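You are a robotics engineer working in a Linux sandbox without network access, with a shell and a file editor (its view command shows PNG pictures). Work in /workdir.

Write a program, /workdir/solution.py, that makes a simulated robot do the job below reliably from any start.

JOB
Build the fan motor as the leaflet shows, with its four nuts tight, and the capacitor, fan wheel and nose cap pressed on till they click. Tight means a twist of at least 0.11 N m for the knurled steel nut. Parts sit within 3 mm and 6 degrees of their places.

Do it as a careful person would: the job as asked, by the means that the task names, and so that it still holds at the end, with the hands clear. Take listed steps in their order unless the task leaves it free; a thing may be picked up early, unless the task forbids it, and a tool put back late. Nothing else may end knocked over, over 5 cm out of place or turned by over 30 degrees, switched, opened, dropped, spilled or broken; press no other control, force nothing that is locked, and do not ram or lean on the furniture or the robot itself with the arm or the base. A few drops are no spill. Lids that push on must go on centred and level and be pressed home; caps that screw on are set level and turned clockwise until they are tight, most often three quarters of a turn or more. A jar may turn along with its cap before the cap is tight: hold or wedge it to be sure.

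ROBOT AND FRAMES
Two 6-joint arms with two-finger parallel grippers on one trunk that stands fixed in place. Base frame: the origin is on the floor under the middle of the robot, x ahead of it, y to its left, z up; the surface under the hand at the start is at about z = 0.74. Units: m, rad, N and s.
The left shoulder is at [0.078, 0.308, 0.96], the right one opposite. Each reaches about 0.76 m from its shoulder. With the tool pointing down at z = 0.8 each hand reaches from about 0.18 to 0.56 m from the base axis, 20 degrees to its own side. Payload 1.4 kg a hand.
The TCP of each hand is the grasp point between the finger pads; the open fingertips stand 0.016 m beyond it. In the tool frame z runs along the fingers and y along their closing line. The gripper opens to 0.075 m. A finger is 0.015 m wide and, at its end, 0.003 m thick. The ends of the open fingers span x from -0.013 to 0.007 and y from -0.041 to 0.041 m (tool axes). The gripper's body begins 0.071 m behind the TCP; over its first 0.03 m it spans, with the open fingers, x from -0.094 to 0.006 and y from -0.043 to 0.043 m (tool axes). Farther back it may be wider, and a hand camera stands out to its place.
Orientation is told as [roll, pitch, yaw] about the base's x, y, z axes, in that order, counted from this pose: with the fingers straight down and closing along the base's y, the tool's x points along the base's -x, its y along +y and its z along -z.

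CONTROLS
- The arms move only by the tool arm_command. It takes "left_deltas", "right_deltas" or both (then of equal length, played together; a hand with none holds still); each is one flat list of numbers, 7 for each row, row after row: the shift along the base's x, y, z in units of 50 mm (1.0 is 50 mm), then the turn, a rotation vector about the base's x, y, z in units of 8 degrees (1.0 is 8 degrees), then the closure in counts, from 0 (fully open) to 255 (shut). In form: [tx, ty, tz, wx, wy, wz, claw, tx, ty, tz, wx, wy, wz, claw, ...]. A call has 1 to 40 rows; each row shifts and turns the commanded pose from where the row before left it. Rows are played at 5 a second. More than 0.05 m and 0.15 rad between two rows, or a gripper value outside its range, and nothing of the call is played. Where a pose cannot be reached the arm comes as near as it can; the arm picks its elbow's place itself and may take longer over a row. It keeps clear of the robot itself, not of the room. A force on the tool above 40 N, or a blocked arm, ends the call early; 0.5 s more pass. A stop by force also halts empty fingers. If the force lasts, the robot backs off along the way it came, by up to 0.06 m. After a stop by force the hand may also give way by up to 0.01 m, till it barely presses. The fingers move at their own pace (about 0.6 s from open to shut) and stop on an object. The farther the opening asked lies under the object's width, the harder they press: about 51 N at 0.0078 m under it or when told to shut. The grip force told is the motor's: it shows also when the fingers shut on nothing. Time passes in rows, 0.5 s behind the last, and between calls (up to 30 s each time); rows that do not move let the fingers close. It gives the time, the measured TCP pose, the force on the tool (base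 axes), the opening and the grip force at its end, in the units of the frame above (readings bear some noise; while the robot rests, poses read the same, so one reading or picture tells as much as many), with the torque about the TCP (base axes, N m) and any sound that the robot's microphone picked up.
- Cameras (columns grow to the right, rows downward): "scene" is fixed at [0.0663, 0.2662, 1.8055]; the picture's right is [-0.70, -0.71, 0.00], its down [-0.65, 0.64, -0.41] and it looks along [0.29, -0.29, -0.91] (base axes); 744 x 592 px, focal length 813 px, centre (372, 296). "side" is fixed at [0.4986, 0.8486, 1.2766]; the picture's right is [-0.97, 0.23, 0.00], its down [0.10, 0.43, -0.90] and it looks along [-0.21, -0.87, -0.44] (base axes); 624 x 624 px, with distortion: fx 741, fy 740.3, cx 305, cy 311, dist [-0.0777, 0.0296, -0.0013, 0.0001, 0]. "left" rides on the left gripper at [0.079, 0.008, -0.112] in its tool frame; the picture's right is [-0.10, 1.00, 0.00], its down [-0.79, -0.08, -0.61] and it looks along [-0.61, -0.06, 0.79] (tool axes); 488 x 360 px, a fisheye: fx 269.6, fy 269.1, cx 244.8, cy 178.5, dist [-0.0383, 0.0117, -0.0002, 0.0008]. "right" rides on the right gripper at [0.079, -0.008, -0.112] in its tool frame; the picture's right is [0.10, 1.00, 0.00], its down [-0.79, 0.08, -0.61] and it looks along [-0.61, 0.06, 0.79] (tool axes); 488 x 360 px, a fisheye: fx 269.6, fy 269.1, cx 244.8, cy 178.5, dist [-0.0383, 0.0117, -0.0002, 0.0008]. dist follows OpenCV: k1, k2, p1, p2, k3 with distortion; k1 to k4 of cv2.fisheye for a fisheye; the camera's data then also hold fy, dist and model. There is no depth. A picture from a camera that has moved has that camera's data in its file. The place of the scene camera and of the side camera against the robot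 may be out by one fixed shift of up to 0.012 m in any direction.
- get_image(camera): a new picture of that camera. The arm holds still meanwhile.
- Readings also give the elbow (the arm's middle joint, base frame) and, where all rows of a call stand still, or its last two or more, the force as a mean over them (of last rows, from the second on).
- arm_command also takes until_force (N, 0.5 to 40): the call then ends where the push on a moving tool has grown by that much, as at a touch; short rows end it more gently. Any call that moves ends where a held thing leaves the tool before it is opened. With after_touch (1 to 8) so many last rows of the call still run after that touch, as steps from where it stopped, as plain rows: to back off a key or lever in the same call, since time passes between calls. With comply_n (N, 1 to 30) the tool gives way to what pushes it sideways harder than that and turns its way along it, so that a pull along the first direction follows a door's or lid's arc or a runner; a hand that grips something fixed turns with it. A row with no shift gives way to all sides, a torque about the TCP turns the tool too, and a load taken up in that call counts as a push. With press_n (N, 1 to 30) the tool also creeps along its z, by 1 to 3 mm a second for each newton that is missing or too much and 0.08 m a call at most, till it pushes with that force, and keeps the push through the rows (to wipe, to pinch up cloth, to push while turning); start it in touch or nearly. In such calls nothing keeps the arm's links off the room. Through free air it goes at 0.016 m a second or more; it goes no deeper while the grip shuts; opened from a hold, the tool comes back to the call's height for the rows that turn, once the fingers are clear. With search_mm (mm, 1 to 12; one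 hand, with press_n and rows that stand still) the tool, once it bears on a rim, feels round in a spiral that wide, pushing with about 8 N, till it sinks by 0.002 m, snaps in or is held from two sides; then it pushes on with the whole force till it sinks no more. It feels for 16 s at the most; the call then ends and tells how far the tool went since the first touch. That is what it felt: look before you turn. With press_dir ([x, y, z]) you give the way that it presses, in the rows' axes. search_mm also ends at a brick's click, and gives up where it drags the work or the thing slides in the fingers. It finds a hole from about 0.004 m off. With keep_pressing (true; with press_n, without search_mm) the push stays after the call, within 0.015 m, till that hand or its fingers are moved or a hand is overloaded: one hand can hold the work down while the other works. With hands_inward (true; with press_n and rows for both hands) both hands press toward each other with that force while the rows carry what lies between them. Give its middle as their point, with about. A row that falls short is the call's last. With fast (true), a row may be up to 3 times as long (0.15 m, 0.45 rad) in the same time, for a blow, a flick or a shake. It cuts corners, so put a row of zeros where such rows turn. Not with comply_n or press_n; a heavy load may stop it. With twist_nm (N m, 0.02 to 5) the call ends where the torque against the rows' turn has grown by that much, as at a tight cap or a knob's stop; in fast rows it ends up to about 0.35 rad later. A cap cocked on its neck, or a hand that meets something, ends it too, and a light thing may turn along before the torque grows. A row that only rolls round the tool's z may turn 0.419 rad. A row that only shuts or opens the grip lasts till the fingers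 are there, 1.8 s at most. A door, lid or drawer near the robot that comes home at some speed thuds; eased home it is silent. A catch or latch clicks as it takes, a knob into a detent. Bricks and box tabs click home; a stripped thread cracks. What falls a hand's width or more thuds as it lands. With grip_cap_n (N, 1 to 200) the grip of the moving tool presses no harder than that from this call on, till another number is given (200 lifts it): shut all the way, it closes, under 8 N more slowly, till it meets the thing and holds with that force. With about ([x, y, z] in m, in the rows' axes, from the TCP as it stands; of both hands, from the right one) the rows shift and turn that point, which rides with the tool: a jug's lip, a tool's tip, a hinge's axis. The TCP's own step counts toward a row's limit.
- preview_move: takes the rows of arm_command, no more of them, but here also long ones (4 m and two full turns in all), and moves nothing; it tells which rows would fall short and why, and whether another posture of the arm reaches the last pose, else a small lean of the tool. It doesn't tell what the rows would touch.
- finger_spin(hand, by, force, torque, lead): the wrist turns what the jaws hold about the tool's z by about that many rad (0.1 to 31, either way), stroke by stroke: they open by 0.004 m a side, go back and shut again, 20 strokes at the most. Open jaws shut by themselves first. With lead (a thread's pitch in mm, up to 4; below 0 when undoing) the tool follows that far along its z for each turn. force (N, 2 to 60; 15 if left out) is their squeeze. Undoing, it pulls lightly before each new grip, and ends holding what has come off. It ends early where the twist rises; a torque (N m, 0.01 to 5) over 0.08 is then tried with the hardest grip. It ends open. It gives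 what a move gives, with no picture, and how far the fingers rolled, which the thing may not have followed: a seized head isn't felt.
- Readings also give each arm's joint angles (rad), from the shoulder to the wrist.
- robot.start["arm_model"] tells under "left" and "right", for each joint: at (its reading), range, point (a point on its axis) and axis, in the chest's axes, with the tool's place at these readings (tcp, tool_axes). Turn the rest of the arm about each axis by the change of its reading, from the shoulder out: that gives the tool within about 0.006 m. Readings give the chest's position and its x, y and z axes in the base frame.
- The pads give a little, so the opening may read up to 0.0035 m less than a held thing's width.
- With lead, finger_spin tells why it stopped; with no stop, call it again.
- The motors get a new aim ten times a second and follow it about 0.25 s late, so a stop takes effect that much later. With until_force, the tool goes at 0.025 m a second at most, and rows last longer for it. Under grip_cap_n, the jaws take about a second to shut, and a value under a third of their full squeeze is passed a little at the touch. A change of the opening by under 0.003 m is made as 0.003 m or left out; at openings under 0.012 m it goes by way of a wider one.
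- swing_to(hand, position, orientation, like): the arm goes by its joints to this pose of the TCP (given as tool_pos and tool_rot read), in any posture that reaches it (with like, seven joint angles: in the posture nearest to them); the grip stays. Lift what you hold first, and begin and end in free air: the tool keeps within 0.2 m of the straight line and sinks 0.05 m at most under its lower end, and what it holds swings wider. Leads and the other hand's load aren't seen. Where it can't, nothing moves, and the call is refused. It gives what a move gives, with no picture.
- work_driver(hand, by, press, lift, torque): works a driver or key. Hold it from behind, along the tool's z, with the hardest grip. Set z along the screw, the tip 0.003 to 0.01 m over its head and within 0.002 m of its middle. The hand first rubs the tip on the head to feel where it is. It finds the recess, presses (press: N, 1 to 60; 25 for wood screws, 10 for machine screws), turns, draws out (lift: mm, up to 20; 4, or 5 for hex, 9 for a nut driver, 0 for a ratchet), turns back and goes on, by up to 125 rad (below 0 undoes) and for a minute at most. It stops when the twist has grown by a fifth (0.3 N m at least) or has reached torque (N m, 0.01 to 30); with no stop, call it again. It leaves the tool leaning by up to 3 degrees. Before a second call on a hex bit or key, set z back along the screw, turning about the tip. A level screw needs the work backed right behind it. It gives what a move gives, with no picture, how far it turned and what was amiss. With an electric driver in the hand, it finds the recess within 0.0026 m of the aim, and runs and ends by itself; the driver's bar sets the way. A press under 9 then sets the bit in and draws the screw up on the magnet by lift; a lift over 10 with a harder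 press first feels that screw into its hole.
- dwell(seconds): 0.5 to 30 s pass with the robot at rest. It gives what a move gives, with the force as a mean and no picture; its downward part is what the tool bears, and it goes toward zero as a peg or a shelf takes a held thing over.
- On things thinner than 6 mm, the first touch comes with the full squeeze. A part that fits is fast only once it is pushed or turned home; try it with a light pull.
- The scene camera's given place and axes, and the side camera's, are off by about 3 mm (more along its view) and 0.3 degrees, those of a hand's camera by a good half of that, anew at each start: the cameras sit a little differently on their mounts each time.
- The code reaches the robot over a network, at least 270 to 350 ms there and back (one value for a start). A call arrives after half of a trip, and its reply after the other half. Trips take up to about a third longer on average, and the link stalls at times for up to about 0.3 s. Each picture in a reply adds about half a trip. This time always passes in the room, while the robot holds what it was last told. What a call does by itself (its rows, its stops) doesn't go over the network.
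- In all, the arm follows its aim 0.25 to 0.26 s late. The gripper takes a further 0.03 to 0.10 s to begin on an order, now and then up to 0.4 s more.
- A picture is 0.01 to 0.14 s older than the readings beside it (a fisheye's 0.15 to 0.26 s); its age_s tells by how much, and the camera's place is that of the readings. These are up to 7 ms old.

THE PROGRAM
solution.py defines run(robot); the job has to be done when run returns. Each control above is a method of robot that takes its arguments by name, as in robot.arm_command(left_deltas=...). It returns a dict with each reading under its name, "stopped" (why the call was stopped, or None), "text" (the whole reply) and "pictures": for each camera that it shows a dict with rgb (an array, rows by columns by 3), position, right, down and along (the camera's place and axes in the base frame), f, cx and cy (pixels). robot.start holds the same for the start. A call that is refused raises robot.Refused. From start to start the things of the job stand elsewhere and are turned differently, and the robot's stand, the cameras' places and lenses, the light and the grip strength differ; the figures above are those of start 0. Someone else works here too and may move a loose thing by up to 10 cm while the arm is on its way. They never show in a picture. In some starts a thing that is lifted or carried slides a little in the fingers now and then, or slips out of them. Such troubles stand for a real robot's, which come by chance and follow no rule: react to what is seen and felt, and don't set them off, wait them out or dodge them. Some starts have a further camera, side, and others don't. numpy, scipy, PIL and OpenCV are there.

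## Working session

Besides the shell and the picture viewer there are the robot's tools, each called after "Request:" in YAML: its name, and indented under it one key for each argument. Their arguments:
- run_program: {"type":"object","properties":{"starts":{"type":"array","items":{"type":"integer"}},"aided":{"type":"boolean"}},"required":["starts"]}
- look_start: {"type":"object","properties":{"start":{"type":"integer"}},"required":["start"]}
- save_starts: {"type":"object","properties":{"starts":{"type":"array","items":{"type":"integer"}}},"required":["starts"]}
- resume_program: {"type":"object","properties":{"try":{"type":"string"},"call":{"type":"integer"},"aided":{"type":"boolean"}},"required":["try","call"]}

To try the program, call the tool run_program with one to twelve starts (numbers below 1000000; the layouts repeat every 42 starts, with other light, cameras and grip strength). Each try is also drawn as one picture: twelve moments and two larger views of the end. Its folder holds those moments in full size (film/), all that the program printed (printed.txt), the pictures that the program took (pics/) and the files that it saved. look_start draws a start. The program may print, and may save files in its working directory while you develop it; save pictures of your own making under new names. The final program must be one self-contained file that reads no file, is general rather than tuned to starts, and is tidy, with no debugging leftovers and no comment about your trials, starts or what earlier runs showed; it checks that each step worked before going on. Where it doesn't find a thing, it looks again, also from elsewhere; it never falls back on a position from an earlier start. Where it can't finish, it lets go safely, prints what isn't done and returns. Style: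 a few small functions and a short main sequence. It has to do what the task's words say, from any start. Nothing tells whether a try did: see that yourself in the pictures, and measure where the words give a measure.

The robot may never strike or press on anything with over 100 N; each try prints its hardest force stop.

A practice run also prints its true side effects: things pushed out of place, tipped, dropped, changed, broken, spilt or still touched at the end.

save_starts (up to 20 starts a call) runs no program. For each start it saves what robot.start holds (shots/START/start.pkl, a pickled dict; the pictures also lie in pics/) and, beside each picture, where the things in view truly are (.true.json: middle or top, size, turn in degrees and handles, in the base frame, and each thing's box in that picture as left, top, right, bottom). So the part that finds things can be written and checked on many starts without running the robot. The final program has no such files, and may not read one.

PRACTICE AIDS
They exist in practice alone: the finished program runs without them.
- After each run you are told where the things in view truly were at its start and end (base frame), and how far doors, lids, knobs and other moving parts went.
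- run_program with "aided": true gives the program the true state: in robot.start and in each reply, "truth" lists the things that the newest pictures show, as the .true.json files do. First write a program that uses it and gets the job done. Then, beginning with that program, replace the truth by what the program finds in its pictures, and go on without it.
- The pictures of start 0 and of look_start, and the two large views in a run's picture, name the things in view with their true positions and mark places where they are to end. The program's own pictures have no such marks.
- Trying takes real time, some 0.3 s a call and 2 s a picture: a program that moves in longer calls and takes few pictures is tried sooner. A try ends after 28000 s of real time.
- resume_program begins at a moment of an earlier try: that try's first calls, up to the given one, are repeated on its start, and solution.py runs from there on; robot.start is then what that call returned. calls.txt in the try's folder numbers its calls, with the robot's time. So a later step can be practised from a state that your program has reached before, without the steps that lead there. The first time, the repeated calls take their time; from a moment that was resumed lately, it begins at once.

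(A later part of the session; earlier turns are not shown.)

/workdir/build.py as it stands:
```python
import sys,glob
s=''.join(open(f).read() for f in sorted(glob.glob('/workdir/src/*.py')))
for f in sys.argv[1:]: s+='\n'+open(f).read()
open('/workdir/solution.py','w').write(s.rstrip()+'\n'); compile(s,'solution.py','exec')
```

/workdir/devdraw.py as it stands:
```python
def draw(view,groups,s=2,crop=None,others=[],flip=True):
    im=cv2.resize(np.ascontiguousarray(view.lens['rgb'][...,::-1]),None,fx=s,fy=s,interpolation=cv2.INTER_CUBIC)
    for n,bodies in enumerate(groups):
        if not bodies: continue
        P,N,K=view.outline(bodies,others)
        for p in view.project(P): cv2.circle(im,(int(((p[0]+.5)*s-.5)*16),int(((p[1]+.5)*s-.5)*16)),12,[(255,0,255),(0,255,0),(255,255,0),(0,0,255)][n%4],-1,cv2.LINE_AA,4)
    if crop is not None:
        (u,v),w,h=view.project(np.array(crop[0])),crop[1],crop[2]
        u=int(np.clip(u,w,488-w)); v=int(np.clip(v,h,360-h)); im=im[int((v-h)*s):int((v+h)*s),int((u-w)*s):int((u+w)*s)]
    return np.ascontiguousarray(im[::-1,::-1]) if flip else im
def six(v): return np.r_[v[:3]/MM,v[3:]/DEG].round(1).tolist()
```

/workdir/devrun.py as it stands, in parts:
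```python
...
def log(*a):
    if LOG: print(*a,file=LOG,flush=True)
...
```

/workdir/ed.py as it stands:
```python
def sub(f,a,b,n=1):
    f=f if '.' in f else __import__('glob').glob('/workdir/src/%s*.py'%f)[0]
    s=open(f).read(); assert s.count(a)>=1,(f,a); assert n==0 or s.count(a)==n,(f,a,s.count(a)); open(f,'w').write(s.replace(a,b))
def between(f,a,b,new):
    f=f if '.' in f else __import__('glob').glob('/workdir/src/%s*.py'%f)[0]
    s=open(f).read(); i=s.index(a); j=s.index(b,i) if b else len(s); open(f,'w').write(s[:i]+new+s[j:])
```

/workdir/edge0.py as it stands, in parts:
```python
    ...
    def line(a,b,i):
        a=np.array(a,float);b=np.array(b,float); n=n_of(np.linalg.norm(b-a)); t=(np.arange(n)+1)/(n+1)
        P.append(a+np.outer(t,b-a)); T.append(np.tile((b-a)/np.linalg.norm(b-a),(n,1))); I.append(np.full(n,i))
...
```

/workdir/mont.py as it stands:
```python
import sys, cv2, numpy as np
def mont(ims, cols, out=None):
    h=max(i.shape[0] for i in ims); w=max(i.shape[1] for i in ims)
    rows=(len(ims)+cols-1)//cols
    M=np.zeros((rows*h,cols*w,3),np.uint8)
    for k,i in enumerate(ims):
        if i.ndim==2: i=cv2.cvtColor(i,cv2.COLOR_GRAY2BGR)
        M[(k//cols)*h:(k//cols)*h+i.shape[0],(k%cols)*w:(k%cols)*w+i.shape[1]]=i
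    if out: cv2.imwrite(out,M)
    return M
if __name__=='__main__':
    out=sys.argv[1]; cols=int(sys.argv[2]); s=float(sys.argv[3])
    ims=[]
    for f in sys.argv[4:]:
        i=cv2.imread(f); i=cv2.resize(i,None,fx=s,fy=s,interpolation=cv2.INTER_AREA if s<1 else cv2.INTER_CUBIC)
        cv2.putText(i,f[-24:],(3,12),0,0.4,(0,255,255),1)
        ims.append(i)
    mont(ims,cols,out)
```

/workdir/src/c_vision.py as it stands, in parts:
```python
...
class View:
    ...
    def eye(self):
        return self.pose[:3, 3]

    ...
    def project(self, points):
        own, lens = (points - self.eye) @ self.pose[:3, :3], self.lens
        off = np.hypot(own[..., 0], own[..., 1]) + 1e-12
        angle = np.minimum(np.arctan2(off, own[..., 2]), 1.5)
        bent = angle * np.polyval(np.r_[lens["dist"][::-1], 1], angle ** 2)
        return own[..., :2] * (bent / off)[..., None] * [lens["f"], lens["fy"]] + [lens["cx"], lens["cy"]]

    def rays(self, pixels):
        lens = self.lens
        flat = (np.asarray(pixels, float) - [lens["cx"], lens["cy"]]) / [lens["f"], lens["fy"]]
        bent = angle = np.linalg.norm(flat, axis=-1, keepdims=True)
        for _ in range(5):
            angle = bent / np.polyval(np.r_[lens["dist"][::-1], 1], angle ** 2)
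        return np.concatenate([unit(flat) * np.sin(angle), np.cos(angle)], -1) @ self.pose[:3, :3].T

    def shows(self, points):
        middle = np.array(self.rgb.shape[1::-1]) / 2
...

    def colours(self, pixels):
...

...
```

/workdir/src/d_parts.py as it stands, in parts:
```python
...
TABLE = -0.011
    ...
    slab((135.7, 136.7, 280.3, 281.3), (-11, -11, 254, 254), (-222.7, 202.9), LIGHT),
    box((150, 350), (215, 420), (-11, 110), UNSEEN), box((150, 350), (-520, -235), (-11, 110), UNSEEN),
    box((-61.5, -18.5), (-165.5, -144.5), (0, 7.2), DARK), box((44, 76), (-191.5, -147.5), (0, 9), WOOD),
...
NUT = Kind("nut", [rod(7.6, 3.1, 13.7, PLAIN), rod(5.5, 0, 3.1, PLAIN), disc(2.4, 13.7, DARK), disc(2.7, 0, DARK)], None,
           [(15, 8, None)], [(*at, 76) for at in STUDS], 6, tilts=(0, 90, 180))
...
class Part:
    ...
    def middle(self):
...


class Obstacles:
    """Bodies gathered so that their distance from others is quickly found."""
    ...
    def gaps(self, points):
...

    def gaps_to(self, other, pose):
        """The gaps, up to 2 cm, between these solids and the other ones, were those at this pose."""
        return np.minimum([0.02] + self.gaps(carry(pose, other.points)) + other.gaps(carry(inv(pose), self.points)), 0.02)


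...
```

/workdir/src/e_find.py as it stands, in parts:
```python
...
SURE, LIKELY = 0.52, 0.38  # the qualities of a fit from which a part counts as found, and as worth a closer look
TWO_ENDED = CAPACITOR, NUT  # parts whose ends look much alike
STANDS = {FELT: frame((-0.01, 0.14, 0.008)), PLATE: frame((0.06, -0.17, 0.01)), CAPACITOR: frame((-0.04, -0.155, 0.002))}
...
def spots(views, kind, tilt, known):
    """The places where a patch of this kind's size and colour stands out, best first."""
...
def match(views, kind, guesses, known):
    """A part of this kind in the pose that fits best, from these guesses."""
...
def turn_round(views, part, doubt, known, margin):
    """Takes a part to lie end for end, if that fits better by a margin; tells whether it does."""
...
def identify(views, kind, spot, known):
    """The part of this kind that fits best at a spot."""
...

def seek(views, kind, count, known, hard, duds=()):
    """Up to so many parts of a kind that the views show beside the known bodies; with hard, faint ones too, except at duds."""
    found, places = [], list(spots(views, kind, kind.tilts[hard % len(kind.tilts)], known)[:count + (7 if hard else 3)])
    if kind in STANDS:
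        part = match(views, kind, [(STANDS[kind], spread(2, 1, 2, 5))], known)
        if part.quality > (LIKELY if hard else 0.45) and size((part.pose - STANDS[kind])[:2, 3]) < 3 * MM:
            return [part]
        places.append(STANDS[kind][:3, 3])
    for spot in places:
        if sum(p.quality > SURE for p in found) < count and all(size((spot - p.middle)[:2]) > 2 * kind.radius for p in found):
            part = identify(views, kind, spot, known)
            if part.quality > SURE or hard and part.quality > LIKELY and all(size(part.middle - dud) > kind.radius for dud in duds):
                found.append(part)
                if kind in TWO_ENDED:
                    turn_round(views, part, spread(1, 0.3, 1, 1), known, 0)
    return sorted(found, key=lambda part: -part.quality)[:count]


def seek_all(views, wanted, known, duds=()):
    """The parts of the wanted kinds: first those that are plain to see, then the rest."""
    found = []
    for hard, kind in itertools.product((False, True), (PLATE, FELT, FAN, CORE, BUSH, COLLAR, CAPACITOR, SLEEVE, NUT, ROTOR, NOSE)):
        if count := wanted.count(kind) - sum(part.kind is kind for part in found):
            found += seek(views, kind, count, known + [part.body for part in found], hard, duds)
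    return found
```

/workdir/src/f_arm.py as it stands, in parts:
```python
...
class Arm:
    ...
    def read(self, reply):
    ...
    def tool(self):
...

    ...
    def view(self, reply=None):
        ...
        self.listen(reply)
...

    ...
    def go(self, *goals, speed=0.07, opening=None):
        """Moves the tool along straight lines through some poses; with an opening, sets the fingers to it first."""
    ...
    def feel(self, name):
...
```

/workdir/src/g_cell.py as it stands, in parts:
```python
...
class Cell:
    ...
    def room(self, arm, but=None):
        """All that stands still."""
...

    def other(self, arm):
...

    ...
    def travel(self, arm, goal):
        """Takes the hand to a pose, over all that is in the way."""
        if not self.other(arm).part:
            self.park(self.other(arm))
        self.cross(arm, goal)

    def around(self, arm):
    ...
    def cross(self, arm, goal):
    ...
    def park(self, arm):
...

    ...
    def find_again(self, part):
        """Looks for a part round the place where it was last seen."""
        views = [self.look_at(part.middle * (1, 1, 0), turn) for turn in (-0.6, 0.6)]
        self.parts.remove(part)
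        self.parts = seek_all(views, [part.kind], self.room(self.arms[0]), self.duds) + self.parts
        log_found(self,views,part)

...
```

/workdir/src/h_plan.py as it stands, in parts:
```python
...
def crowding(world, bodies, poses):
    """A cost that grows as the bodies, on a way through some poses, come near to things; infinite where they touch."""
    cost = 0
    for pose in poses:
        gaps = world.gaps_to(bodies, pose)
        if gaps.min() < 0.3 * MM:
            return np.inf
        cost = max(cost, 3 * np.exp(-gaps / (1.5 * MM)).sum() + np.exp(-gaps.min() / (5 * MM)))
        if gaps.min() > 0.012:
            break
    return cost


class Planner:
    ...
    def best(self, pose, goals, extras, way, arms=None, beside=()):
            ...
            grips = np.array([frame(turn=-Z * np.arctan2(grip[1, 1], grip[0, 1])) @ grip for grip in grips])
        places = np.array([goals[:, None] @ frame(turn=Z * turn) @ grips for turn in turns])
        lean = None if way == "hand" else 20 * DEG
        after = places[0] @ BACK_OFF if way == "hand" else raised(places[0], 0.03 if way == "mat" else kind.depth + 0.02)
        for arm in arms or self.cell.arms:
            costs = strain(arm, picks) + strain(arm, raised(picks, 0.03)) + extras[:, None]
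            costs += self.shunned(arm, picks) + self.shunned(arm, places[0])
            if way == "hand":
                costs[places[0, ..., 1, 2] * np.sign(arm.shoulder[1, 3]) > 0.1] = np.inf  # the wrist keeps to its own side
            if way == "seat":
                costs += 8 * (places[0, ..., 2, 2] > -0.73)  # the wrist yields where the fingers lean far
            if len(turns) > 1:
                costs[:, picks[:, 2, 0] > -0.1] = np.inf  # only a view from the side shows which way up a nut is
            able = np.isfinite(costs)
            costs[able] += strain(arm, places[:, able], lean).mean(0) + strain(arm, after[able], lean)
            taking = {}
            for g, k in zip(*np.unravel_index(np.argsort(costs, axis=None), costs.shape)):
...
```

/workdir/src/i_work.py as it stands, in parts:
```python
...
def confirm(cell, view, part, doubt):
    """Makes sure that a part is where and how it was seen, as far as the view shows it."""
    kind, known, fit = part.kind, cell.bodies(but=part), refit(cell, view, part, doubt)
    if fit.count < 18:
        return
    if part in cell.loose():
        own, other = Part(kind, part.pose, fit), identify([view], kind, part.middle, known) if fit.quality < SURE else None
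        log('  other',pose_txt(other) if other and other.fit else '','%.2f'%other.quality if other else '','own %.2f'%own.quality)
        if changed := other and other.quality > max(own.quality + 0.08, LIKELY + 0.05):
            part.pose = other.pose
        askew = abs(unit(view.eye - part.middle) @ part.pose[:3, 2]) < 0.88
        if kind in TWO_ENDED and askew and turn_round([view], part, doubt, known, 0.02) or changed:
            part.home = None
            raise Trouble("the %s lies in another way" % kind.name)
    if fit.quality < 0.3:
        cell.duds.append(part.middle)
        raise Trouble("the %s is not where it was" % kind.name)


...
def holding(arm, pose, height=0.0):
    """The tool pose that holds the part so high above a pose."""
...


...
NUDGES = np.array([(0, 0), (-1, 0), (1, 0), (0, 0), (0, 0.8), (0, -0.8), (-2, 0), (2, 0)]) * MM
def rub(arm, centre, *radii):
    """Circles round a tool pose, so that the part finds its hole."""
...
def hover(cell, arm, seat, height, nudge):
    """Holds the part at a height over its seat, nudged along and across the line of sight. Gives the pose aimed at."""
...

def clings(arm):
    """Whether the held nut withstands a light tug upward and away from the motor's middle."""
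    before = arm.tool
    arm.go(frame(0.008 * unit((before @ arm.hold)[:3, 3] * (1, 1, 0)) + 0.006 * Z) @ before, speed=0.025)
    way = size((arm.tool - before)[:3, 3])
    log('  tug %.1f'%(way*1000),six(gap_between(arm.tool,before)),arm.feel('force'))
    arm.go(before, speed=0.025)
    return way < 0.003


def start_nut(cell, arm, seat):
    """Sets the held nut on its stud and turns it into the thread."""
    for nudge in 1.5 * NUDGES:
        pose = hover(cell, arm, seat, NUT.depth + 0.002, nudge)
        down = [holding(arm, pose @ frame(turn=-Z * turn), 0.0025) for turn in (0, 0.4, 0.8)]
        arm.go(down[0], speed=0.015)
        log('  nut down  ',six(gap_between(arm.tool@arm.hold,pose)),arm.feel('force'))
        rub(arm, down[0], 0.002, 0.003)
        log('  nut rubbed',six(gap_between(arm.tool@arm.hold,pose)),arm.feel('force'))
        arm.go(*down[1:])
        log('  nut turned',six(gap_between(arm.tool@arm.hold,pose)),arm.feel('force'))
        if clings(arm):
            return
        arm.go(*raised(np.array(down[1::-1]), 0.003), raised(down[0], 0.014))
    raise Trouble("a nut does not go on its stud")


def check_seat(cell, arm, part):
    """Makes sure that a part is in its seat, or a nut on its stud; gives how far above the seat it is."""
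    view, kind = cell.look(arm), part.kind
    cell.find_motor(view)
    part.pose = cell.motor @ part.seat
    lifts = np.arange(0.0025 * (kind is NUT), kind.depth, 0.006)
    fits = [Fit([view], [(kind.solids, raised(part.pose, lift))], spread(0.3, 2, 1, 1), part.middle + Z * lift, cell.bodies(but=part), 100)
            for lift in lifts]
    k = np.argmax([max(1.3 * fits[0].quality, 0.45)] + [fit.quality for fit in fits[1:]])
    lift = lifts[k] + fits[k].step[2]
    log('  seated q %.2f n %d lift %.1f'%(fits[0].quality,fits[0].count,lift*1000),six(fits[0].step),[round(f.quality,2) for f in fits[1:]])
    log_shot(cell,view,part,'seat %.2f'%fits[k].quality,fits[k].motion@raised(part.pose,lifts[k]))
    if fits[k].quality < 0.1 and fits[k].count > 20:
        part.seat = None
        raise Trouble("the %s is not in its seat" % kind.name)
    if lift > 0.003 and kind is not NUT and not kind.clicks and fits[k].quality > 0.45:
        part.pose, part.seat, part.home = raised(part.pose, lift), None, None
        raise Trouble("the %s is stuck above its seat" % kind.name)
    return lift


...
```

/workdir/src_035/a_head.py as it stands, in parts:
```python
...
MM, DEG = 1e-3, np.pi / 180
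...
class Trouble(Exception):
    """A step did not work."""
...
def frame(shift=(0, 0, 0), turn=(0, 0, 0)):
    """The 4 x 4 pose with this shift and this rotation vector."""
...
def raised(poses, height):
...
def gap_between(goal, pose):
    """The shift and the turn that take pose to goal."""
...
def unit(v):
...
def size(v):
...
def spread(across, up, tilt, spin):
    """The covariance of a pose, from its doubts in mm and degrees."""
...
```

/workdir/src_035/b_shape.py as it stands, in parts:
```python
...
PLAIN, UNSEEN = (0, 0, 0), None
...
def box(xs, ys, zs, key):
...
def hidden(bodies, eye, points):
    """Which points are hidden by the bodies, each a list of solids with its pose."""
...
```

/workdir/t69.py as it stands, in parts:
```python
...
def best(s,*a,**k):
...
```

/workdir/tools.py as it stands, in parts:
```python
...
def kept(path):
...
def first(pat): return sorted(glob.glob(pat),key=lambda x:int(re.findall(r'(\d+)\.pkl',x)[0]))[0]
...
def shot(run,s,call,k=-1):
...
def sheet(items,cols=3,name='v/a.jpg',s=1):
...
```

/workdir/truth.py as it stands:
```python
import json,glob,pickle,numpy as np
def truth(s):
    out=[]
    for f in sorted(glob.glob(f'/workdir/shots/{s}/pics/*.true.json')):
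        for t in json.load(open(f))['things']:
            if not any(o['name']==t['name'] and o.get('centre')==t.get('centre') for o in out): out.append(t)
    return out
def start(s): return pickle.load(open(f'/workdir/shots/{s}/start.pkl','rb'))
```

View /workdir/v/a.jpg

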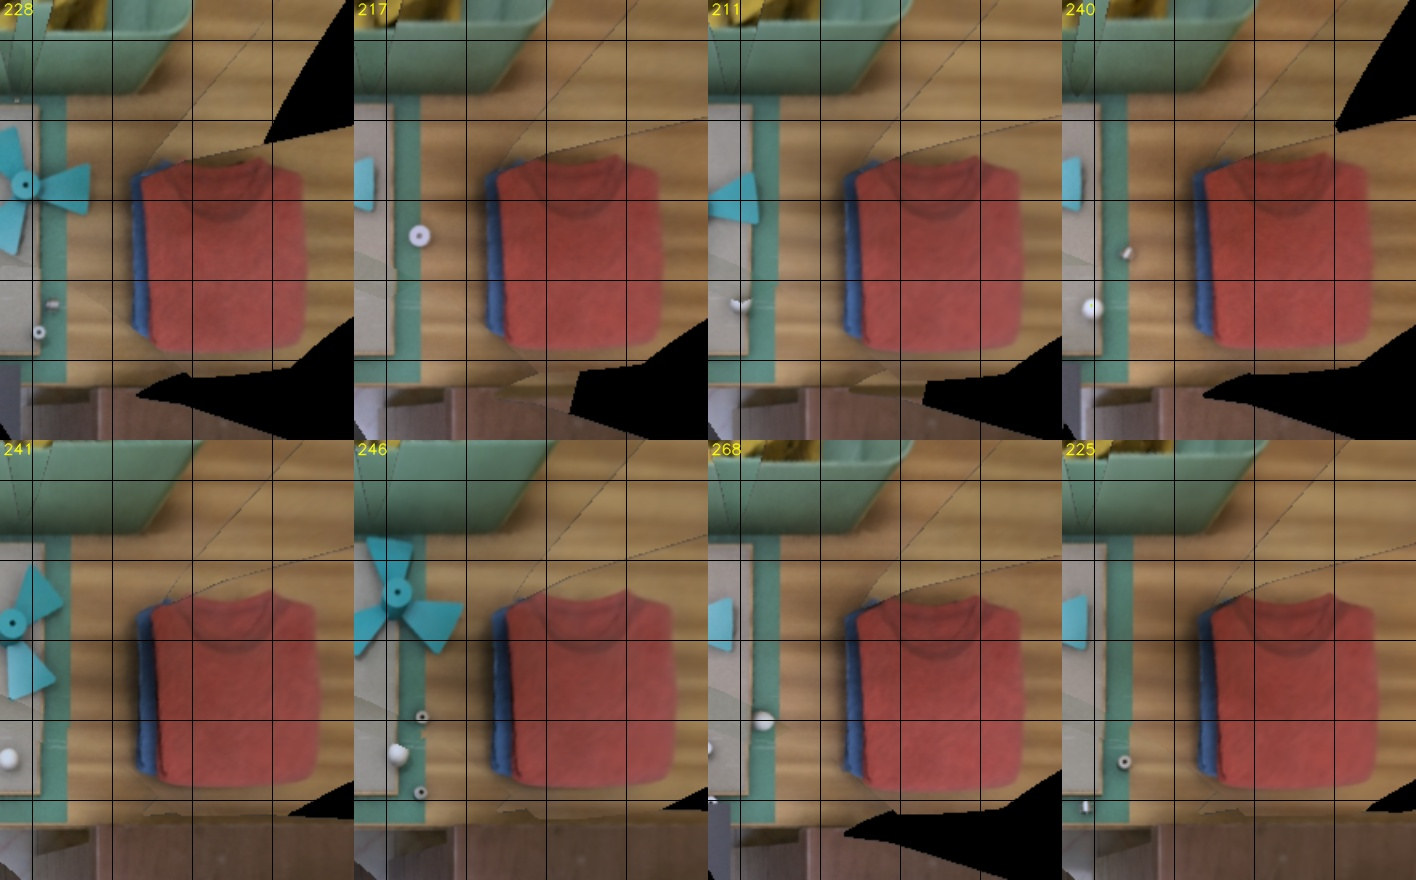

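```bash
cd /workdir && cat > t83.py <<'E'
from dev import *
def ray(call,u,v):
    vw,_,_=shot('036',228,call); px=np.array([[487-(u/1.5-.17),359-(v/1.5-.17)]]); return vw.eye,unit(vw.rays(px)[0])
def tri(*rs):
    A=sum(np.eye(3)-np.outer(d,d) for e,d in rs); b=sum((np.eye(3)-np.outer(d,d))@e for e,d in rs); p=np.linalg.solve(A,b)
    return (p*1000).round(),[round(size(np.cross(p-e,d))*1000,1) for e,d in rs]
print('dresser corner',tri(ray(186,1303-732,138),ray(211,1258-732,932-540),ray(201,636,233)))
print('red corner near',tri(ray(186,775-732,188),ray(201,97,85),ray(211,983-732,783-540)))
print('red corner 2',tri(ray(208,527,957-540),ray(211,1187-732,840-540)))
print('tray rim',tri(ray(208,165,688-540),ray(208,165,688-540)) if 0 else '')
items=[]
for run,s in [('036',x) for x in (228,217,211,240)]:
    vs=kept(first(f'runs/{run}_start{s}/views_*.pkl'))
    G=np.moveaxis(np.mgrid[0.25:-0.30:-0.002,0.62:0.18:-0.002,0:1][...,0],0,-1); G[...,2]=TABLE+0.0
    out=np.zeros(G.shape,np.uint8); best=np.full(G.shape[:2],9.)
    for v in vs[:4]:
        ok=v.shows(G); ok[ok]=~hidden(v.hand,v.eye,G[ok]); d=np.linalg.norm(G-v.eye,axis=-1); m=ok&(d<best); best[m]=d[m]
        out[m]=v.colours(v.project(G).astype(np.float32))[m]
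    im=np.ascontiguousarray(out[...,::-1]); im=cv2.resize(im,None,fx=1.6,fy=1.6)
    for y in (600,500,400,300,200): cv2.line(im,(int((620-y)/2*1.6),0),(int((620-y)/2*1.6),999),(0,0,0),1)
    for x in (200,100,0,-100,-200): cv2.line(im,(0,int((250-x)/2*1.6)),(999,int((250-x)/2*1.6)),(0,0,0),1)
    items.append((im,str(s)))
sheet(items,4)
E
python3 t83.py
```

```text
Traceback (most recent call last):
  File "/workdir/t83.py", line 7, in <module>
    print('dresser corner',tri(ray(186,1303-732,138),ray(211,1258-732,932-540),ray(201,636,233)))
                                                     ~~~^^^^^^^^^^^^^^^^^^^^^^
  File "/workdir/t83.py", line 3, in ray
    vw,_,_=shot('036',228,call); px=np.array([[487-(u/1.5-.17),359-(v/1.5-.17)]]); return vw.eye,unit(vw.rays(px)[0])
           ~~~~^^^^^^^^^^^^^^^^
  File "<string>", line 84, in shot
IndexError: list index out of range
```

```bash
cd /workdir && python3 - <<'E'
import re
s=open('t83.py').read()
s=s.replace("vw,_,_=shot('036',228,call);","vw=getv(call);").replace("def ray(","""def getv(call):
    if call in (208,211): return kept('runs/036_start228/views_211.pkl')[int(call==211)]
    return shot('036',228,call)[0]
def ray(""")
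open('t83.py','w').write(s)
E
ls runs/036_start228/views*; sed -n 205,213p runs/036_start228/calls.txt; python3 t83.py
```

```text
runs/036_start228/views_108.pkl
runs/036_start228/views_210.pkl
runs/036_start228/views_29.pkl
runs/036_start228/views_330.pkl
runs/036_start228/views_53.pkl
runs/036_start228/views_69.pkl
runs/036_start228/views_85.pkl
205 580.5 s swing_to
206 581.6 s swing_to
207 586.7 s arm_command
208 587.0 s get_image
209 590.0 s arm_command
210 590.3 s get_image
211 604.7 s arm_command
212 609.9 s arm_command
213 610.2 s get_imageTraceback (most recent call last):
  File "/workdir/t83.py", line 10, in <module>
    print('dresser corner',tri(ray(186,1303-732,138),ray(211,1258-732,932-540),ray(201,636,233)))
                                                     ~~~^^^^^^^^^^^^^^^^^^^^^^
  File "/workdir/t83.py", line 6, in ray
    vw=getv(call); px=np.array([[487-(u/1.5-.17),359-(v/1.5-.17)]]); return vw.eye,unit(vw.rays(px)[0])
  File "/workdir/t83.py", line 3, in getv
    if call in (208,211): return kept('runs/036_start228/views_211.pkl')[int(call==211)]
                                 ~~~~^^^^^^^^^^^^^^^^^^^^^^^^^^^^^^^^^^^
  File "<string>", line 41, in kept
FileNotFoundError: [Errno 2] No such file or directory: 'runs/036_start228/views_211.pkl'
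```

```bash
cd /workdir && sed -i 's/views_211/views_210/' t83.py && python3 t83.py
```

```text
dresser corner (array([-236., -457.,   46.]), [1.4, 0.4, 1.3])
red corner near (array([ -10., -505.,   57.]), [6.1, 4.9, 7.6])
red corner 2 (array([-170., -531.,   20.]), [0.3, 0.3])
tray rim 
```

View /workdir/v/a.jpg

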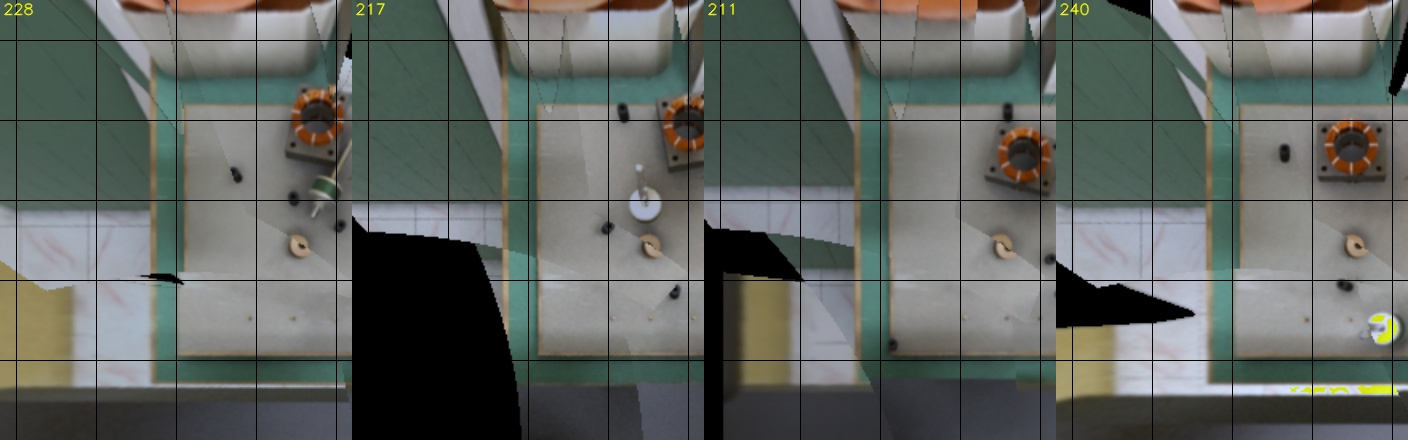

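```bash
cd /workdir && cp -r src src_036 && cat > e1.py <<'E'
from ed import *
between('i_work','def clings(arm):','def check_seat(','''def clings(arm):
    """Whether the held nut withstands a light tug upward and away from the motor's middle."""
    before = arm.tool
    arm.go(frame(0.008 * unit((before @ arm.hold)[:3, 3] * (1, 1, 0)) + 0.006 * Z) @ before, speed=0.025)
    log('  tug %.1f'%(size((arm.tool - before)[:2, 3])*1000),six(gap_between(arm.tool,before)),arm.feel('force'))
    if fast := size((arm.tool - before)[:2, 3]) < 0.0055:
        arm.go(before, speed=0.025)
    return fast


def start_nut(cell, arm, seat):
    """Sets the held nut on its stud and turns it into the thread."""
    for nudge in 1.5 * NUDGES - (1.2 * MM, 0):  # the leaning fingers creep forward as they press
        pose = hover(cell, arm, seat, NUT.depth + 0.002, nudge)
        down = [holding(arm, pose @ frame(turn=-Z * turn), 0.0025) for turn in (0, 0.4, 0.8)]
        arm.go(down[0], speed=0.015)
        log('  nut down  ',six(gap_between(arm.tool@arm.hold,pose)),arm.feel('force'))
        rub(arm, down[0], 0.002, 0.003)
        log('  nut rubbed',six(gap_between(arm.tool@arm.hold,pose)),arm.feel('force'))
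        arm.go(*down[1:])
        log('  nut turned',six(gap_between(arm.tool@arm.hold,pose)),arm.feel('force'))
        if clings(arm):
            return
        arm.go(raised(arm.tool, 0.01), raised(down[0], 0.014))
    raise Trouble("a nut does not go on its stud")


''')
sub('h_plan',"np.sign(arm.shoulder[1, 3]) > 0.1] = np.inf","np.sign(arm.shoulder[1, 3]) > -0.5] = np.inf")
sub('h_plan','''        if gaps.min() < 0.3 * MM:
            return np.inf
        cost = max(cost, 3 * np.exp(-gaps / (1.5 * MM)).sum() + np.exp(-gaps.min() / (5 * MM)))
''','''        if gaps.min() < -1.5 * MM:
            return np.inf
        cost = max(cost, 3 * np.exp(-gaps / (1.5 * MM)).sum() + np.exp(-gaps.min() / (5 * MM)) + 30 * (gaps.min() < 0.3 * MM))
''')
sub('h_plan','come near to things; infinite where they touch.','come near to things; infinite where they collide.')
sub('d_parts',"box((150, 350), (-520, -235), (-11, 110), UNSEEN),","box((132, 350), (-560, -235), (-11, 90), UNSEEN),\n    box((-180, 50), (-720, -520), (-11, 28), UNSEEN), box((-700, -234), (-900, -455), (-40, 48), UNSEEN),")
sub('i_work',"askew = abs(unit(view.eye - part.middle) @ part.pose[:3, 2]) < 0.88","askew = abs(unit(view.eye - part.middle) @ part.pose[:3, 2]) < 0.7 + 0.18 * abs(part.pose[2, 2])")
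between('e_find','def seek(views','def seek_all(','''def seek(views, kind, count, known, hard, duds, near):
    """Up to so many parts of a kind that the views show beside the known bodies, anywhere or near a point.
    With hard, faint ones count too, except at duds."""
    found, places = [], list(spots(views, kind, kind.tilts[hard % len(kind.tilts)], known))
    if near is not None:
        places = [near] + [spot for spot in places if size(spot - near) < 0.14]
    places = places[:count + (7 if hard else 3)]
    if kind in STANDS:
        part = match(views, kind, [(STANDS[kind], spread(2, 1, 2, 5))], known)
        if part.quality > (LIKELY if hard else 0.45) and size((part.pose - STANDS[kind])[:2, 3]) < 3 * MM:
            return [part]
        places.append(STANDS[kind][:3, 3])
    for spot in places:
        if sum(p.quality > SURE for p in found) < count and all(size((spot - p.middle)[:2]) > 2 * kind.radius for p in found):
            part = identify(views, kind, spot, known)
            faint = hard and part.quality > LIKELY and all(size(part.middle - dud) > 1.5 * kind.radius for dud in duds)
            if (part.quality > SURE or faint) and Obstacles(known + [p.body for p in found]).clear_of(part.middle):
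                found.append(part)
                if kind in TWO_ENDED:
                    turn_round(views, part, spread(1, 0.3, 1, 1), known, 0)
    return sorted(found, key=lambda part: -part.quality)[:count]


''')
sub('e_find',"def seek_all(views, wanted, known, duds=()):","def seek_all(views, wanted, known, duds, near=None):")
sub('e_find',"known + [part.body for part in found], hard, duds)","known + [part.body for part in found], hard, duds, near)")
sub('d_parts','''    def gaps_to(self, other, pose):''','''    def clear_of(self, point):
        return all(gap > MM for gap in self.gaps(point[None]))

    def gaps_to(self, other, pose):''')
sub('g_cell',"[part.kind], self.room(self.arms[0]), self.duds) + self.parts","[part.kind], self.room(self.arms[0]), self.duds, part.middle) + self.parts")
sub('g_cell','''        if not self.other(arm).part:
            self.park(self.other(arm))
''','''        if not self.other(arm).part:
            with suppress(Trouble):
                self.park(self.other(arm))
''')
E
python3 e1.py && cat xa.py && cat t30.py && cat dev.py | head -40; grep -n "seek_all\|seek(" t17.py
```

```text
def run(robot):
    LIMIT.update(real=7500,each=4)
    cell=begin(robot)
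    go_on(cell)
exec(open('dev.py').read())
if __name__=='__main__':
  only=sys.argv[2].split(',') if len(sys.argv)>2 else None
  for s in eval(sys.argv[1]):
    cell=fake(s,s>41); print('=== layout',s,s%42,bench_of(s).round(3)); log=print
    for kind in STEPS:
      for seat in kind.seats:
        part=[p for p in cell.loose() if p.kind is kind][0]
        if not only or any(o in kind.name for o in only):
          for k in range(4):
            t=time.time(); P=Planner(cell,part,seat)
            try: m=P.next_move()
            except ZeroDivisionError: pass
            if m.arm is None: print('TROUBLE',pose_txt(part),'%.1fs'%(time.time()-t)); break
            print('%4.1fs '%(time.time()-t),end=''); log_move(part,m)
            part.pose=m.goal
            if m.way=='mat':
                tl=np.arccos(np.clip(m.goal[2,2],-1,1))/DEG
                if tl<30: part.pose=frame(m.goal[:3,3]*(1,1,0))@(frame(turn=rotvec(m.goal)) if tl<1 else np.eye(4))
                elif abs(tl-90)>1 and tl<150: part.pose=resting(kind,part.middle*(1,1,0),90,np.arctan2(m.goal[1,0],m.goal[0,0])/DEG)
            if m.way=='hand':
                m=P.to_seat(part.pose,arms=[cell.other(m.arm)],beside=moved(inv(m.hold),hand(m.width)+[(CAMERA,np.eye(4))])); print('      ',end=''); log_move(part,m)
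            if m.way=='seat' or m.arm is None: break
        part.seat=seat
        if kind is NUT and not only:
            t=time.time(); arm,arc=widest_arc(cell,part); print('  arc',len(arc),tool_txt(arm,arc[0]),tool_txt(arm,arc[-1]),'%.1fs'%(time.time()-t))
dev=True
import glob, pickle, sys, time
from mont import mont
for f in sorted(glob.glob('/workdir/src/*.py')): exec(compile(open(f).read(),f,'exec'),globals())
exec(open('/workdir/devdraw.py').read())
from truth import *
import warnings; warnings.simplefilter('ignore')
SURVEYS=[30,45,48,49,57,58,60,61,67,70,73,78,83]
def survey(s):
    f=glob.glob(f'runs/00[89]_start{s}/survey.pkl')[0]
    out,arms=pickle.load(open(f,'rb'))
    return [View(p,pose,[(s_,r) for (s_,_),r in zip(hand(.0752),rid)]) for p,pose,rid in out],arms
def bench_of(s):
    f=[t for t in truth(s%42) if 'felt' in t['name']][0]['centre']; return np.array([f[0]+.01,f[1]-.14,.751])
def nearest(vs,p,n):
    c=[(size(p-v.eye),k) for k,v in enumerate(vs) if v.shows(p[None])[0] and not hidden(v.hand,v.eye,p[None])[0]]
    return [vs[k] for _,k in sorted(c)[:n]]
NAMES={'bush':BUSH,'felt':FELT,'core':CORE,'rotor':ROTOR,'collar':COLLAR,'sleeve':SLEEVE,'plate':PLATE,'nut':NUT,'capac':CAPACITOR,'fan':FAN}
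def true_parts(s):
    return [([k for n,k in NAMES.items() if n in t['name']][0],np.array(t['centre'])-bench_of(s),t['tilt'],t['yaw']) for t in truth(s%42)]
exec(open('/workdir/devrun.py').read())
exec(open('/workdir/tools.py').read())
3:    vs,known=case(run,s); t=time.time(); P=seek_all(vs,[k for k in STEPS for _ in k.seats],known); t=time.time()-t
5:    L=LIKELY; LIKELY=.2; ph=[p for k in (NUT,NOSE) for p in seek(vs,k,1,known+[p.body for p in P],True)]; LIKELY=L
```

```bash
cd /workdir && export OMP_NUM_THREADS=1 OPENBLAS_NUM_THREADS=1; (timeout 280 python3 -u t30.py "range(0,42,2)" capac > v/p0.txt 2>&1 & timeout 280 python3 -u t30.py "range(1,42,2)" capac > v/p1.txt 2>&1; wait); cat v/p0.txt v/p1.txt | sed -E 's/ q \[[^]]*\]//g; s/capacitor at //g' | cut -c1-190 | awk '/===/{printf "%s ",$3; next} {print}'
```

```text
0 29.8s MOVE hand 22.9 [-175.0, 12.0, 7.0] tilt 90 yaw 139 left head -130 lean 9 -> left head 75 lean -80 [-65.0, 10.0, 148.0] tilt 2 yaw -14
      MOVE seat 2.5 [-65.0, 10.0, 148.0] tilt 2 yaw -14 right head -14 lean 19 -> right head 0 lean 17 
2 21.7s MOVE hand 16.7 [-192.0, 6.0, 7.0] tilt 90 yaw 4 right head 94 lean 20 -> right head -75 lean -70 [-118.0, 62.0, 148.0] tilt 17 yaw -165
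      MOVE seat 10.4 [-118.0, 62.0, 148.0] tilt 17 yaw -165 left head 14 lean 19 -> left head 0 lean 37 
4  0.1s MOVE seat 1.2 [-40.0, -155.0, 22.0] tilt 0 yaw 0 right head 0 lean 20 -> right head 0 lean 20 
6 23.5s MOVE mat 20.4 [-205.0, -130.0, 4.0] tilt 113 yaw -90 left head 0 lean -4 -> left head -90 lean -28 [-110.0, 80.0, 7.0] tilt 90 yaw 180
 1.5s MOVE hand 10.5 [-110.0, 80.0, 7.0] tilt 90 yaw 180 left head -90 lean 25 -> left head 75 lean -65 [-65.0, 10.0, 148.0] tilt 2 yaw -14
      MOVE seat 3.3 [-65.0, 10.0, 148.0] tilt 2 yaw -14 right head -15 lean 20 -> right head 0 lean 17 
8 28.8s MOVE mat 19.1 [-144.0, -165.0, 7.0] tilt 90 yaw 27 right head -62 lean -19 -> right head 90 lean -20 [-150.0, -100.0, 7.0] tilt 90 yaw 180
 1.8s MOVE hand 10.1 [-150.0, -100.0, 7.0] tilt 90 yaw 180 left head -90 lean 24 -> left head 75 lean -65 [-115.0, 110.0, 148.0] tilt 2 yaw -14
      MOVE seat 3.0 [-115.0, 110.0, 148.0] tilt 2 yaw -14 right head -15 lean 20 -> right head 0 lean 17 
10  0.2s MOVE seat 1.2 [-40.0, -155.0, 22.0] tilt 0 yaw 0 right head 0 lean 20 -> right head 0 lean 20 
12  0.2s MOVE seat 1.2 [-40.0, -155.0, 22.0] tilt 0 yaw 0 right head 0 lean 20 -> right head 0 lean 20 
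14  2.1s MOVE hand 12.5 [-178.0, -129.0, 7.0] tilt 90 yaw -150 left head -60 lean 29 -> left head 60 lean -60 [-226.0, 9.0, 146.0] tilt 2 yaw -29
      MOVE seat 4.2 [-226.0, 9.0, 146.0] tilt 2 yaw -29 right head -29 lean 20 -> right head 0 lean 17 
16 26.9s MOVE mat 36.5 [-209.0, 128.0, 1.0] tilt 116 yaw -90 left head 0 lean -20 -> left head -45 lean -26 [-70.0, 180.0, 11.0] tilt 110 yaw -135
32.0s MOVE hand 18.1 [-70.0, 180.0, 7.0] tilt 90 yaw -135 left head -44 lean 10 -> left head 75 lean -81 [-13.0, 60.0, 151.0] tilt 26 yaw -14
      MOVE seat 6.2 [-13.0, 60.0, 151.0] tilt 26 yaw -14 right head -15 lean 40 -> right head 0 lean 13 
18 31.2s MOVE mat 38.3 [-204.0, -5.0, 3.0] tilt 127 yaw -90 left head 0 lean -20 -> left head -90 lean -37 [-90.0, 160.0, 11.0] tilt 110 yaw 180
26.9s MOVE hand 18.4 [-90.0, 160.0, 7.0] tilt 90 yaw 180 left head -90 lean 9 -> left head 75 lean -81 [-13.0, 60.0, 151.0] tilt 26 yaw -14
      MOVE seat 6.2 [-13.0, 60.0, 151.0] tilt 26 yaw -14 right head -14 lean 40 -> right head 0 lean 13 
20 TROUBLE [-84.0, -149.0, 7.0] tilt 90 yaw 10 20.2s
22 23.5s MOVE mat 20.0 [-191.0, -21.0, 7.0] tilt 90 yaw 41 right head 131 lean -14 -> right head -45 lean -15 [-130.0, -100.0, 7.0] tilt 90 yaw -135
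 1.8s MOVE hand 10.1 [-130.0, -100.0, 7.0] tilt 90 yaw -135 left head -45 lean 24 -> left head 75 lean -65 [-115.0, 110.0, 148.0] tilt 2 yaw -14
      MOVE seat 3.0 [-115.0, 110.0, 148.0] tilt 2 yaw -14 right head -14 lean 19 -> right head 0 lean 17 
24 1 31.6s MOVE mat 18.9 [1.0, -170.0, 7.0] tilt 90 yaw 94 right head 4 lean 20 -> right head 90 lean 20 [70.0, 120.0, 7.0] tilt 90 yaw 180
 1.8s MOVE hand 10.2 [70.0, 120.0, 7.0] tilt 90 yaw 180 left head -90 lean 25 -> left head 75 lean -65 [-15.0, 110.0, 150.0] tilt 2 yaw -14
      MOVE seat 3.1 [-15.0, 110.0, 150.0] tilt 2 yaw -14 right head -15 lean 20 -> right head 0 lean 17 
3  1.0s MOVE hand 14.7 [-118.0, -162.0, 7.0] tilt 90 yaw -59 right head 30 lean 25 -> right head -75 lean -65 [-168.0, 12.0, 147.0] tilt 12 yaw -165
      MOVE seat 42.4 [-168.0, 12.0, 147.0] tilt 12 yaw -165 left head 14 lean 25 -> left head 0 lean 37 
5  1.2s MOVE hand 10.5 [-177.0, -60.0, 7.0] tilt 90 yaw -160 left head -70 lean 24 -> left head 75 lean -65 [-115.0, 160.0, 148.0] tilt 2 yaw -14
      MOVE seat 3.0 [-115.0, 160.0, 148.0] tilt 2 yaw -14 right head -15 lean 20 -> right head 0 lean 17 
7 29.2s MOVE mat 20.4 [-188.0, 4.0, 7.0] tilt 90 yaw 88 right head -1 lean -19 -> right head 90 lean -19 [-110.0, 80.0, 7.0] tilt 90 yaw 180
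 1.9s MOVE hand 11.1 [-110.0, 80.0, 7.0] tilt 90 yaw 180 left head -90 lean 29 -> left head 60 lean -60 [-76.0, 109.0, 150.0] tilt 2 yaw -29
      MOVE seat 4.1 [-76.0, 109.0, 150.0] tilt 2 yaw -29 right head -29 lean 20 -> right head 0 lean 17 
9 25.9s MOVE mat 21.1 [-24.0, -118.0, 7.0] tilt 90 yaw -136 right head -46 lean 14 -> right head 0 lean 14 [-150.0, -0.0, 7.0] tilt 90 yaw -90
 1.6s MOVE hand 10.4 [-150.0, -0.0, 7.0] tilt 90 yaw -90 left head 0 lean 25 -> left head 75 lean -65 [-165.0, 61.0, 147.0] tilt 2 yaw -14
      MOVE seat 3.1 [-165.0, 61.0, 147.0] tilt 2 yaw -14 right head -14 lean 19 -> right head 0 lean 17 
11  8.6s MOVE mat 18.6 [-188.0, -39.0, 7.0] tilt 90 yaw -43 right head 46 lean -19 -> right head -45 lean -19 [-150.0, -0.0, 7.0] tilt 90 yaw -135
 1.2s MOVE hand 9.9 [-150.0, -0.0, 7.0] tilt 90 yaw -135 left head -45 lean 25 -> left head 75 lean -65 [-115.0, 160.0, 148.0] tilt 2 yaw -14
      MOVE seat 3.0 [-115.0, 160.0, 148.0] tilt 2 yaw -14 right head -15 lean 20 -> right head 0 lean 17 
13 21.4s MOVE mat 20.4 [-82.0, -156.0, 7.0] tilt 90 yaw -138 right head -48 lean 20 -> right head 0 lean 20 [-90.0, 140.0, 7.0] tilt 90 yaw -90
 1.1s MOVE hand 9.8 [-90.0, 140.0, 7.0] tilt 90 yaw -90 left head 0 lean 25 -> left head 75 lean -65 [-165.0, 61.0, 147.0] tilt 2 yaw -14
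      MOVE seat 3.1 [-165.0, 61.0, 147.0] tilt 2 yaw -14 right head -15 lean 20 -> right head 0 lean 17 
15  0.1s MOVE seat 1.1 [-40.0, -155.0, 22.0] tilt 0 yaw 0 right head 0 lean 20 -> right head 0 lean 20 
17  1.1s MOVE hand 13.6 [-78.0, -129.0, 7.0] tilt 90 yaw -145 left head -55 lean 35 -> left head 59 lean -55 [-231.0, 62.0, 146.0] tilt 8 yaw -30
      MOVE seat 11.6 [-231.0, 62.0, 146.0] tilt 8 yaw -30 right head 150 lean 0 -> right head 0 lean 8 
19 13.6s MOVE mat 18.9 [-111.0, -154.0, 7.0] tilt 90 yaw 105 right head 15 lean 19 -> right head 90 lean 19 [-150.0, -20.0, 7.0] tilt 90 yaw 180
 1.0s MOVE hand 10.3 [-150.0, -20.0, 7.0] tilt 90 yaw 180 left head -90 lean 24 -> left head 75 lean -65 [-165.0, 11.0, 146.0] tilt 2 yaw -14
      MOVE seat 3.2 [-165.0, 11.0, 146.0] tilt 2 yaw -14 right head -15 lean 20 -> right head 0 lean 17 
21  1.4s MOVE hand 10.4 [-135.0, -142.0, 7.0] tilt 90 yaw -168 left head -78 lean 29 -> left head 75 lean -60 [-165.0, 61.0, 147.0] tilt 2 yaw -14
      MOVE seat 3.6 [-165.0, 61.0, 147.0] tilt 2 yaw -14 right head -14 lean 19 -> right head 0 lean 17 
23 TROUBLE [9.0, -161.0, 7.0] tilt 90 yaw 177 9.0s
25  0.2s MOVE seat 1.2 [-40.0, -155.0, 22.0] tilt 0 yaw 0 right head 0 lean 20 -> right head 0 lean 20 
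27  1.2s MOVE hand 10.8 [-194.0, 118.0, 7.0] tilt 90 yaw 161 left head -108 lean 25 -> left head 75 lean -65 [-165.0, 11.0, 146.0] tilt 2 yaw -15
      MOVE seat 3.2 [-165.0, 11.0, 146.0] tilt 2 yaw -15 right head -14 lean 19 -> right head 0 lean 17 
29 18.9s MOVE hand 15.4 [-5.0, -141.0, 7.0] tilt 90 yaw -71 right head 18 lean 19 -> right head -75 lean -70 [-168.0, 12.0, 147.0] tilt 12 yaw -165
      MOVE seat 8.5 [-168.0, 12.0, 147.0] tilt 12 yaw -165 left head 14 lean 25 -> left head 0 lean 37 
31  7.4s MOVE mat 19.1 [-178.0, -117.0, 7.0] tilt 90 yaw 153 right head 63 lean -20 -> right head 90 lean -20 [-130.0, 0.0, 7.0] tilt 90 yaw -180
 1.1s MOVE hand 10.0 [-130.0, 0.0, 7.0] tilt 90 yaw -180 left head -90 lean 25 -> left head 75 lean -65 [-165.0, 111.0, 147.0] tilt 2 yaw -14
      MOVE seat 3.0 [-165.0, 111.0, 147.0] tilt 2 yaw -14 right head -15 lean 20 -> right head 0 lean 17 
33 27.7s MOVE mat 27.5 [-176.0, -156.0, 7.0] tilt 90 yaw 69 right head -20 lean -20 -> right head 90 lean -20 [-130.0, -100.0, 7.0] tilt 90 yaw 180
24.8s MOVE hand 18.7 [-130.0, -100.0, 7.0] tilt 90 yaw 180 left head -90 lean 9 -> left head 75 lean -81 [-13.0, 60.0, 151.0] tilt 26 yaw -14
      MOVE seat 6.2 [-13.0, 60.0, 151.0] tilt 26 yaw -14 right head -14 lean 40 -> right head 0 lean 13 
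35  0.1s MOVE seat 1.2 [-40.0, -155.0, 22.0] tilt 0 yaw 0 right head 0 lean 20 -> right head 0 lean 20 
37  2.0s MOVE hand 10.6 [-187.0, -111.0, 7.0] tilt 90 yaw 163 left head -106 lean 25 -> left head 75 lean -65 [-65.0, 110.0, 149.0] tilt 2 yaw -14
      MOVE seat 3.1 [-65.0, 110.0, 149.0] tilt 2 yaw -14 right head -14 lean 19 -> right head 0 lean 17 
39 27.6s MOVE hand 18.1 [-174.0, -114.0, 7.0] tilt 90 yaw 90 left head -179 lean 14 -> left head 75 lean -75 [-65.0, 60.0, 149.0] tilt 2 yaw -14
      MOVE seat 2.5 [-65.0, 60.0, 149.0] tilt 2 yaw -14 right head -14 lean 19 -> right head 0 lean 17 
41  0.4s MOVE seat 1.7 [-40.0, -155.0, 22.0] tilt 0 yaw 0 right head 0 lean 20 -> right head 0 lean 20 
```

```bash
cd /workdir && sed -i 's/real=7500,each=4/real=6000,each=6/' xa.py && python3 build.py devdraw.py devrun.py xa.py && python3 -m pyflakes solution.py 2>/dev/null | head; python3 -c "import ast;ast.parse(open('solution.py').read())"
```

```text
(no output)
```

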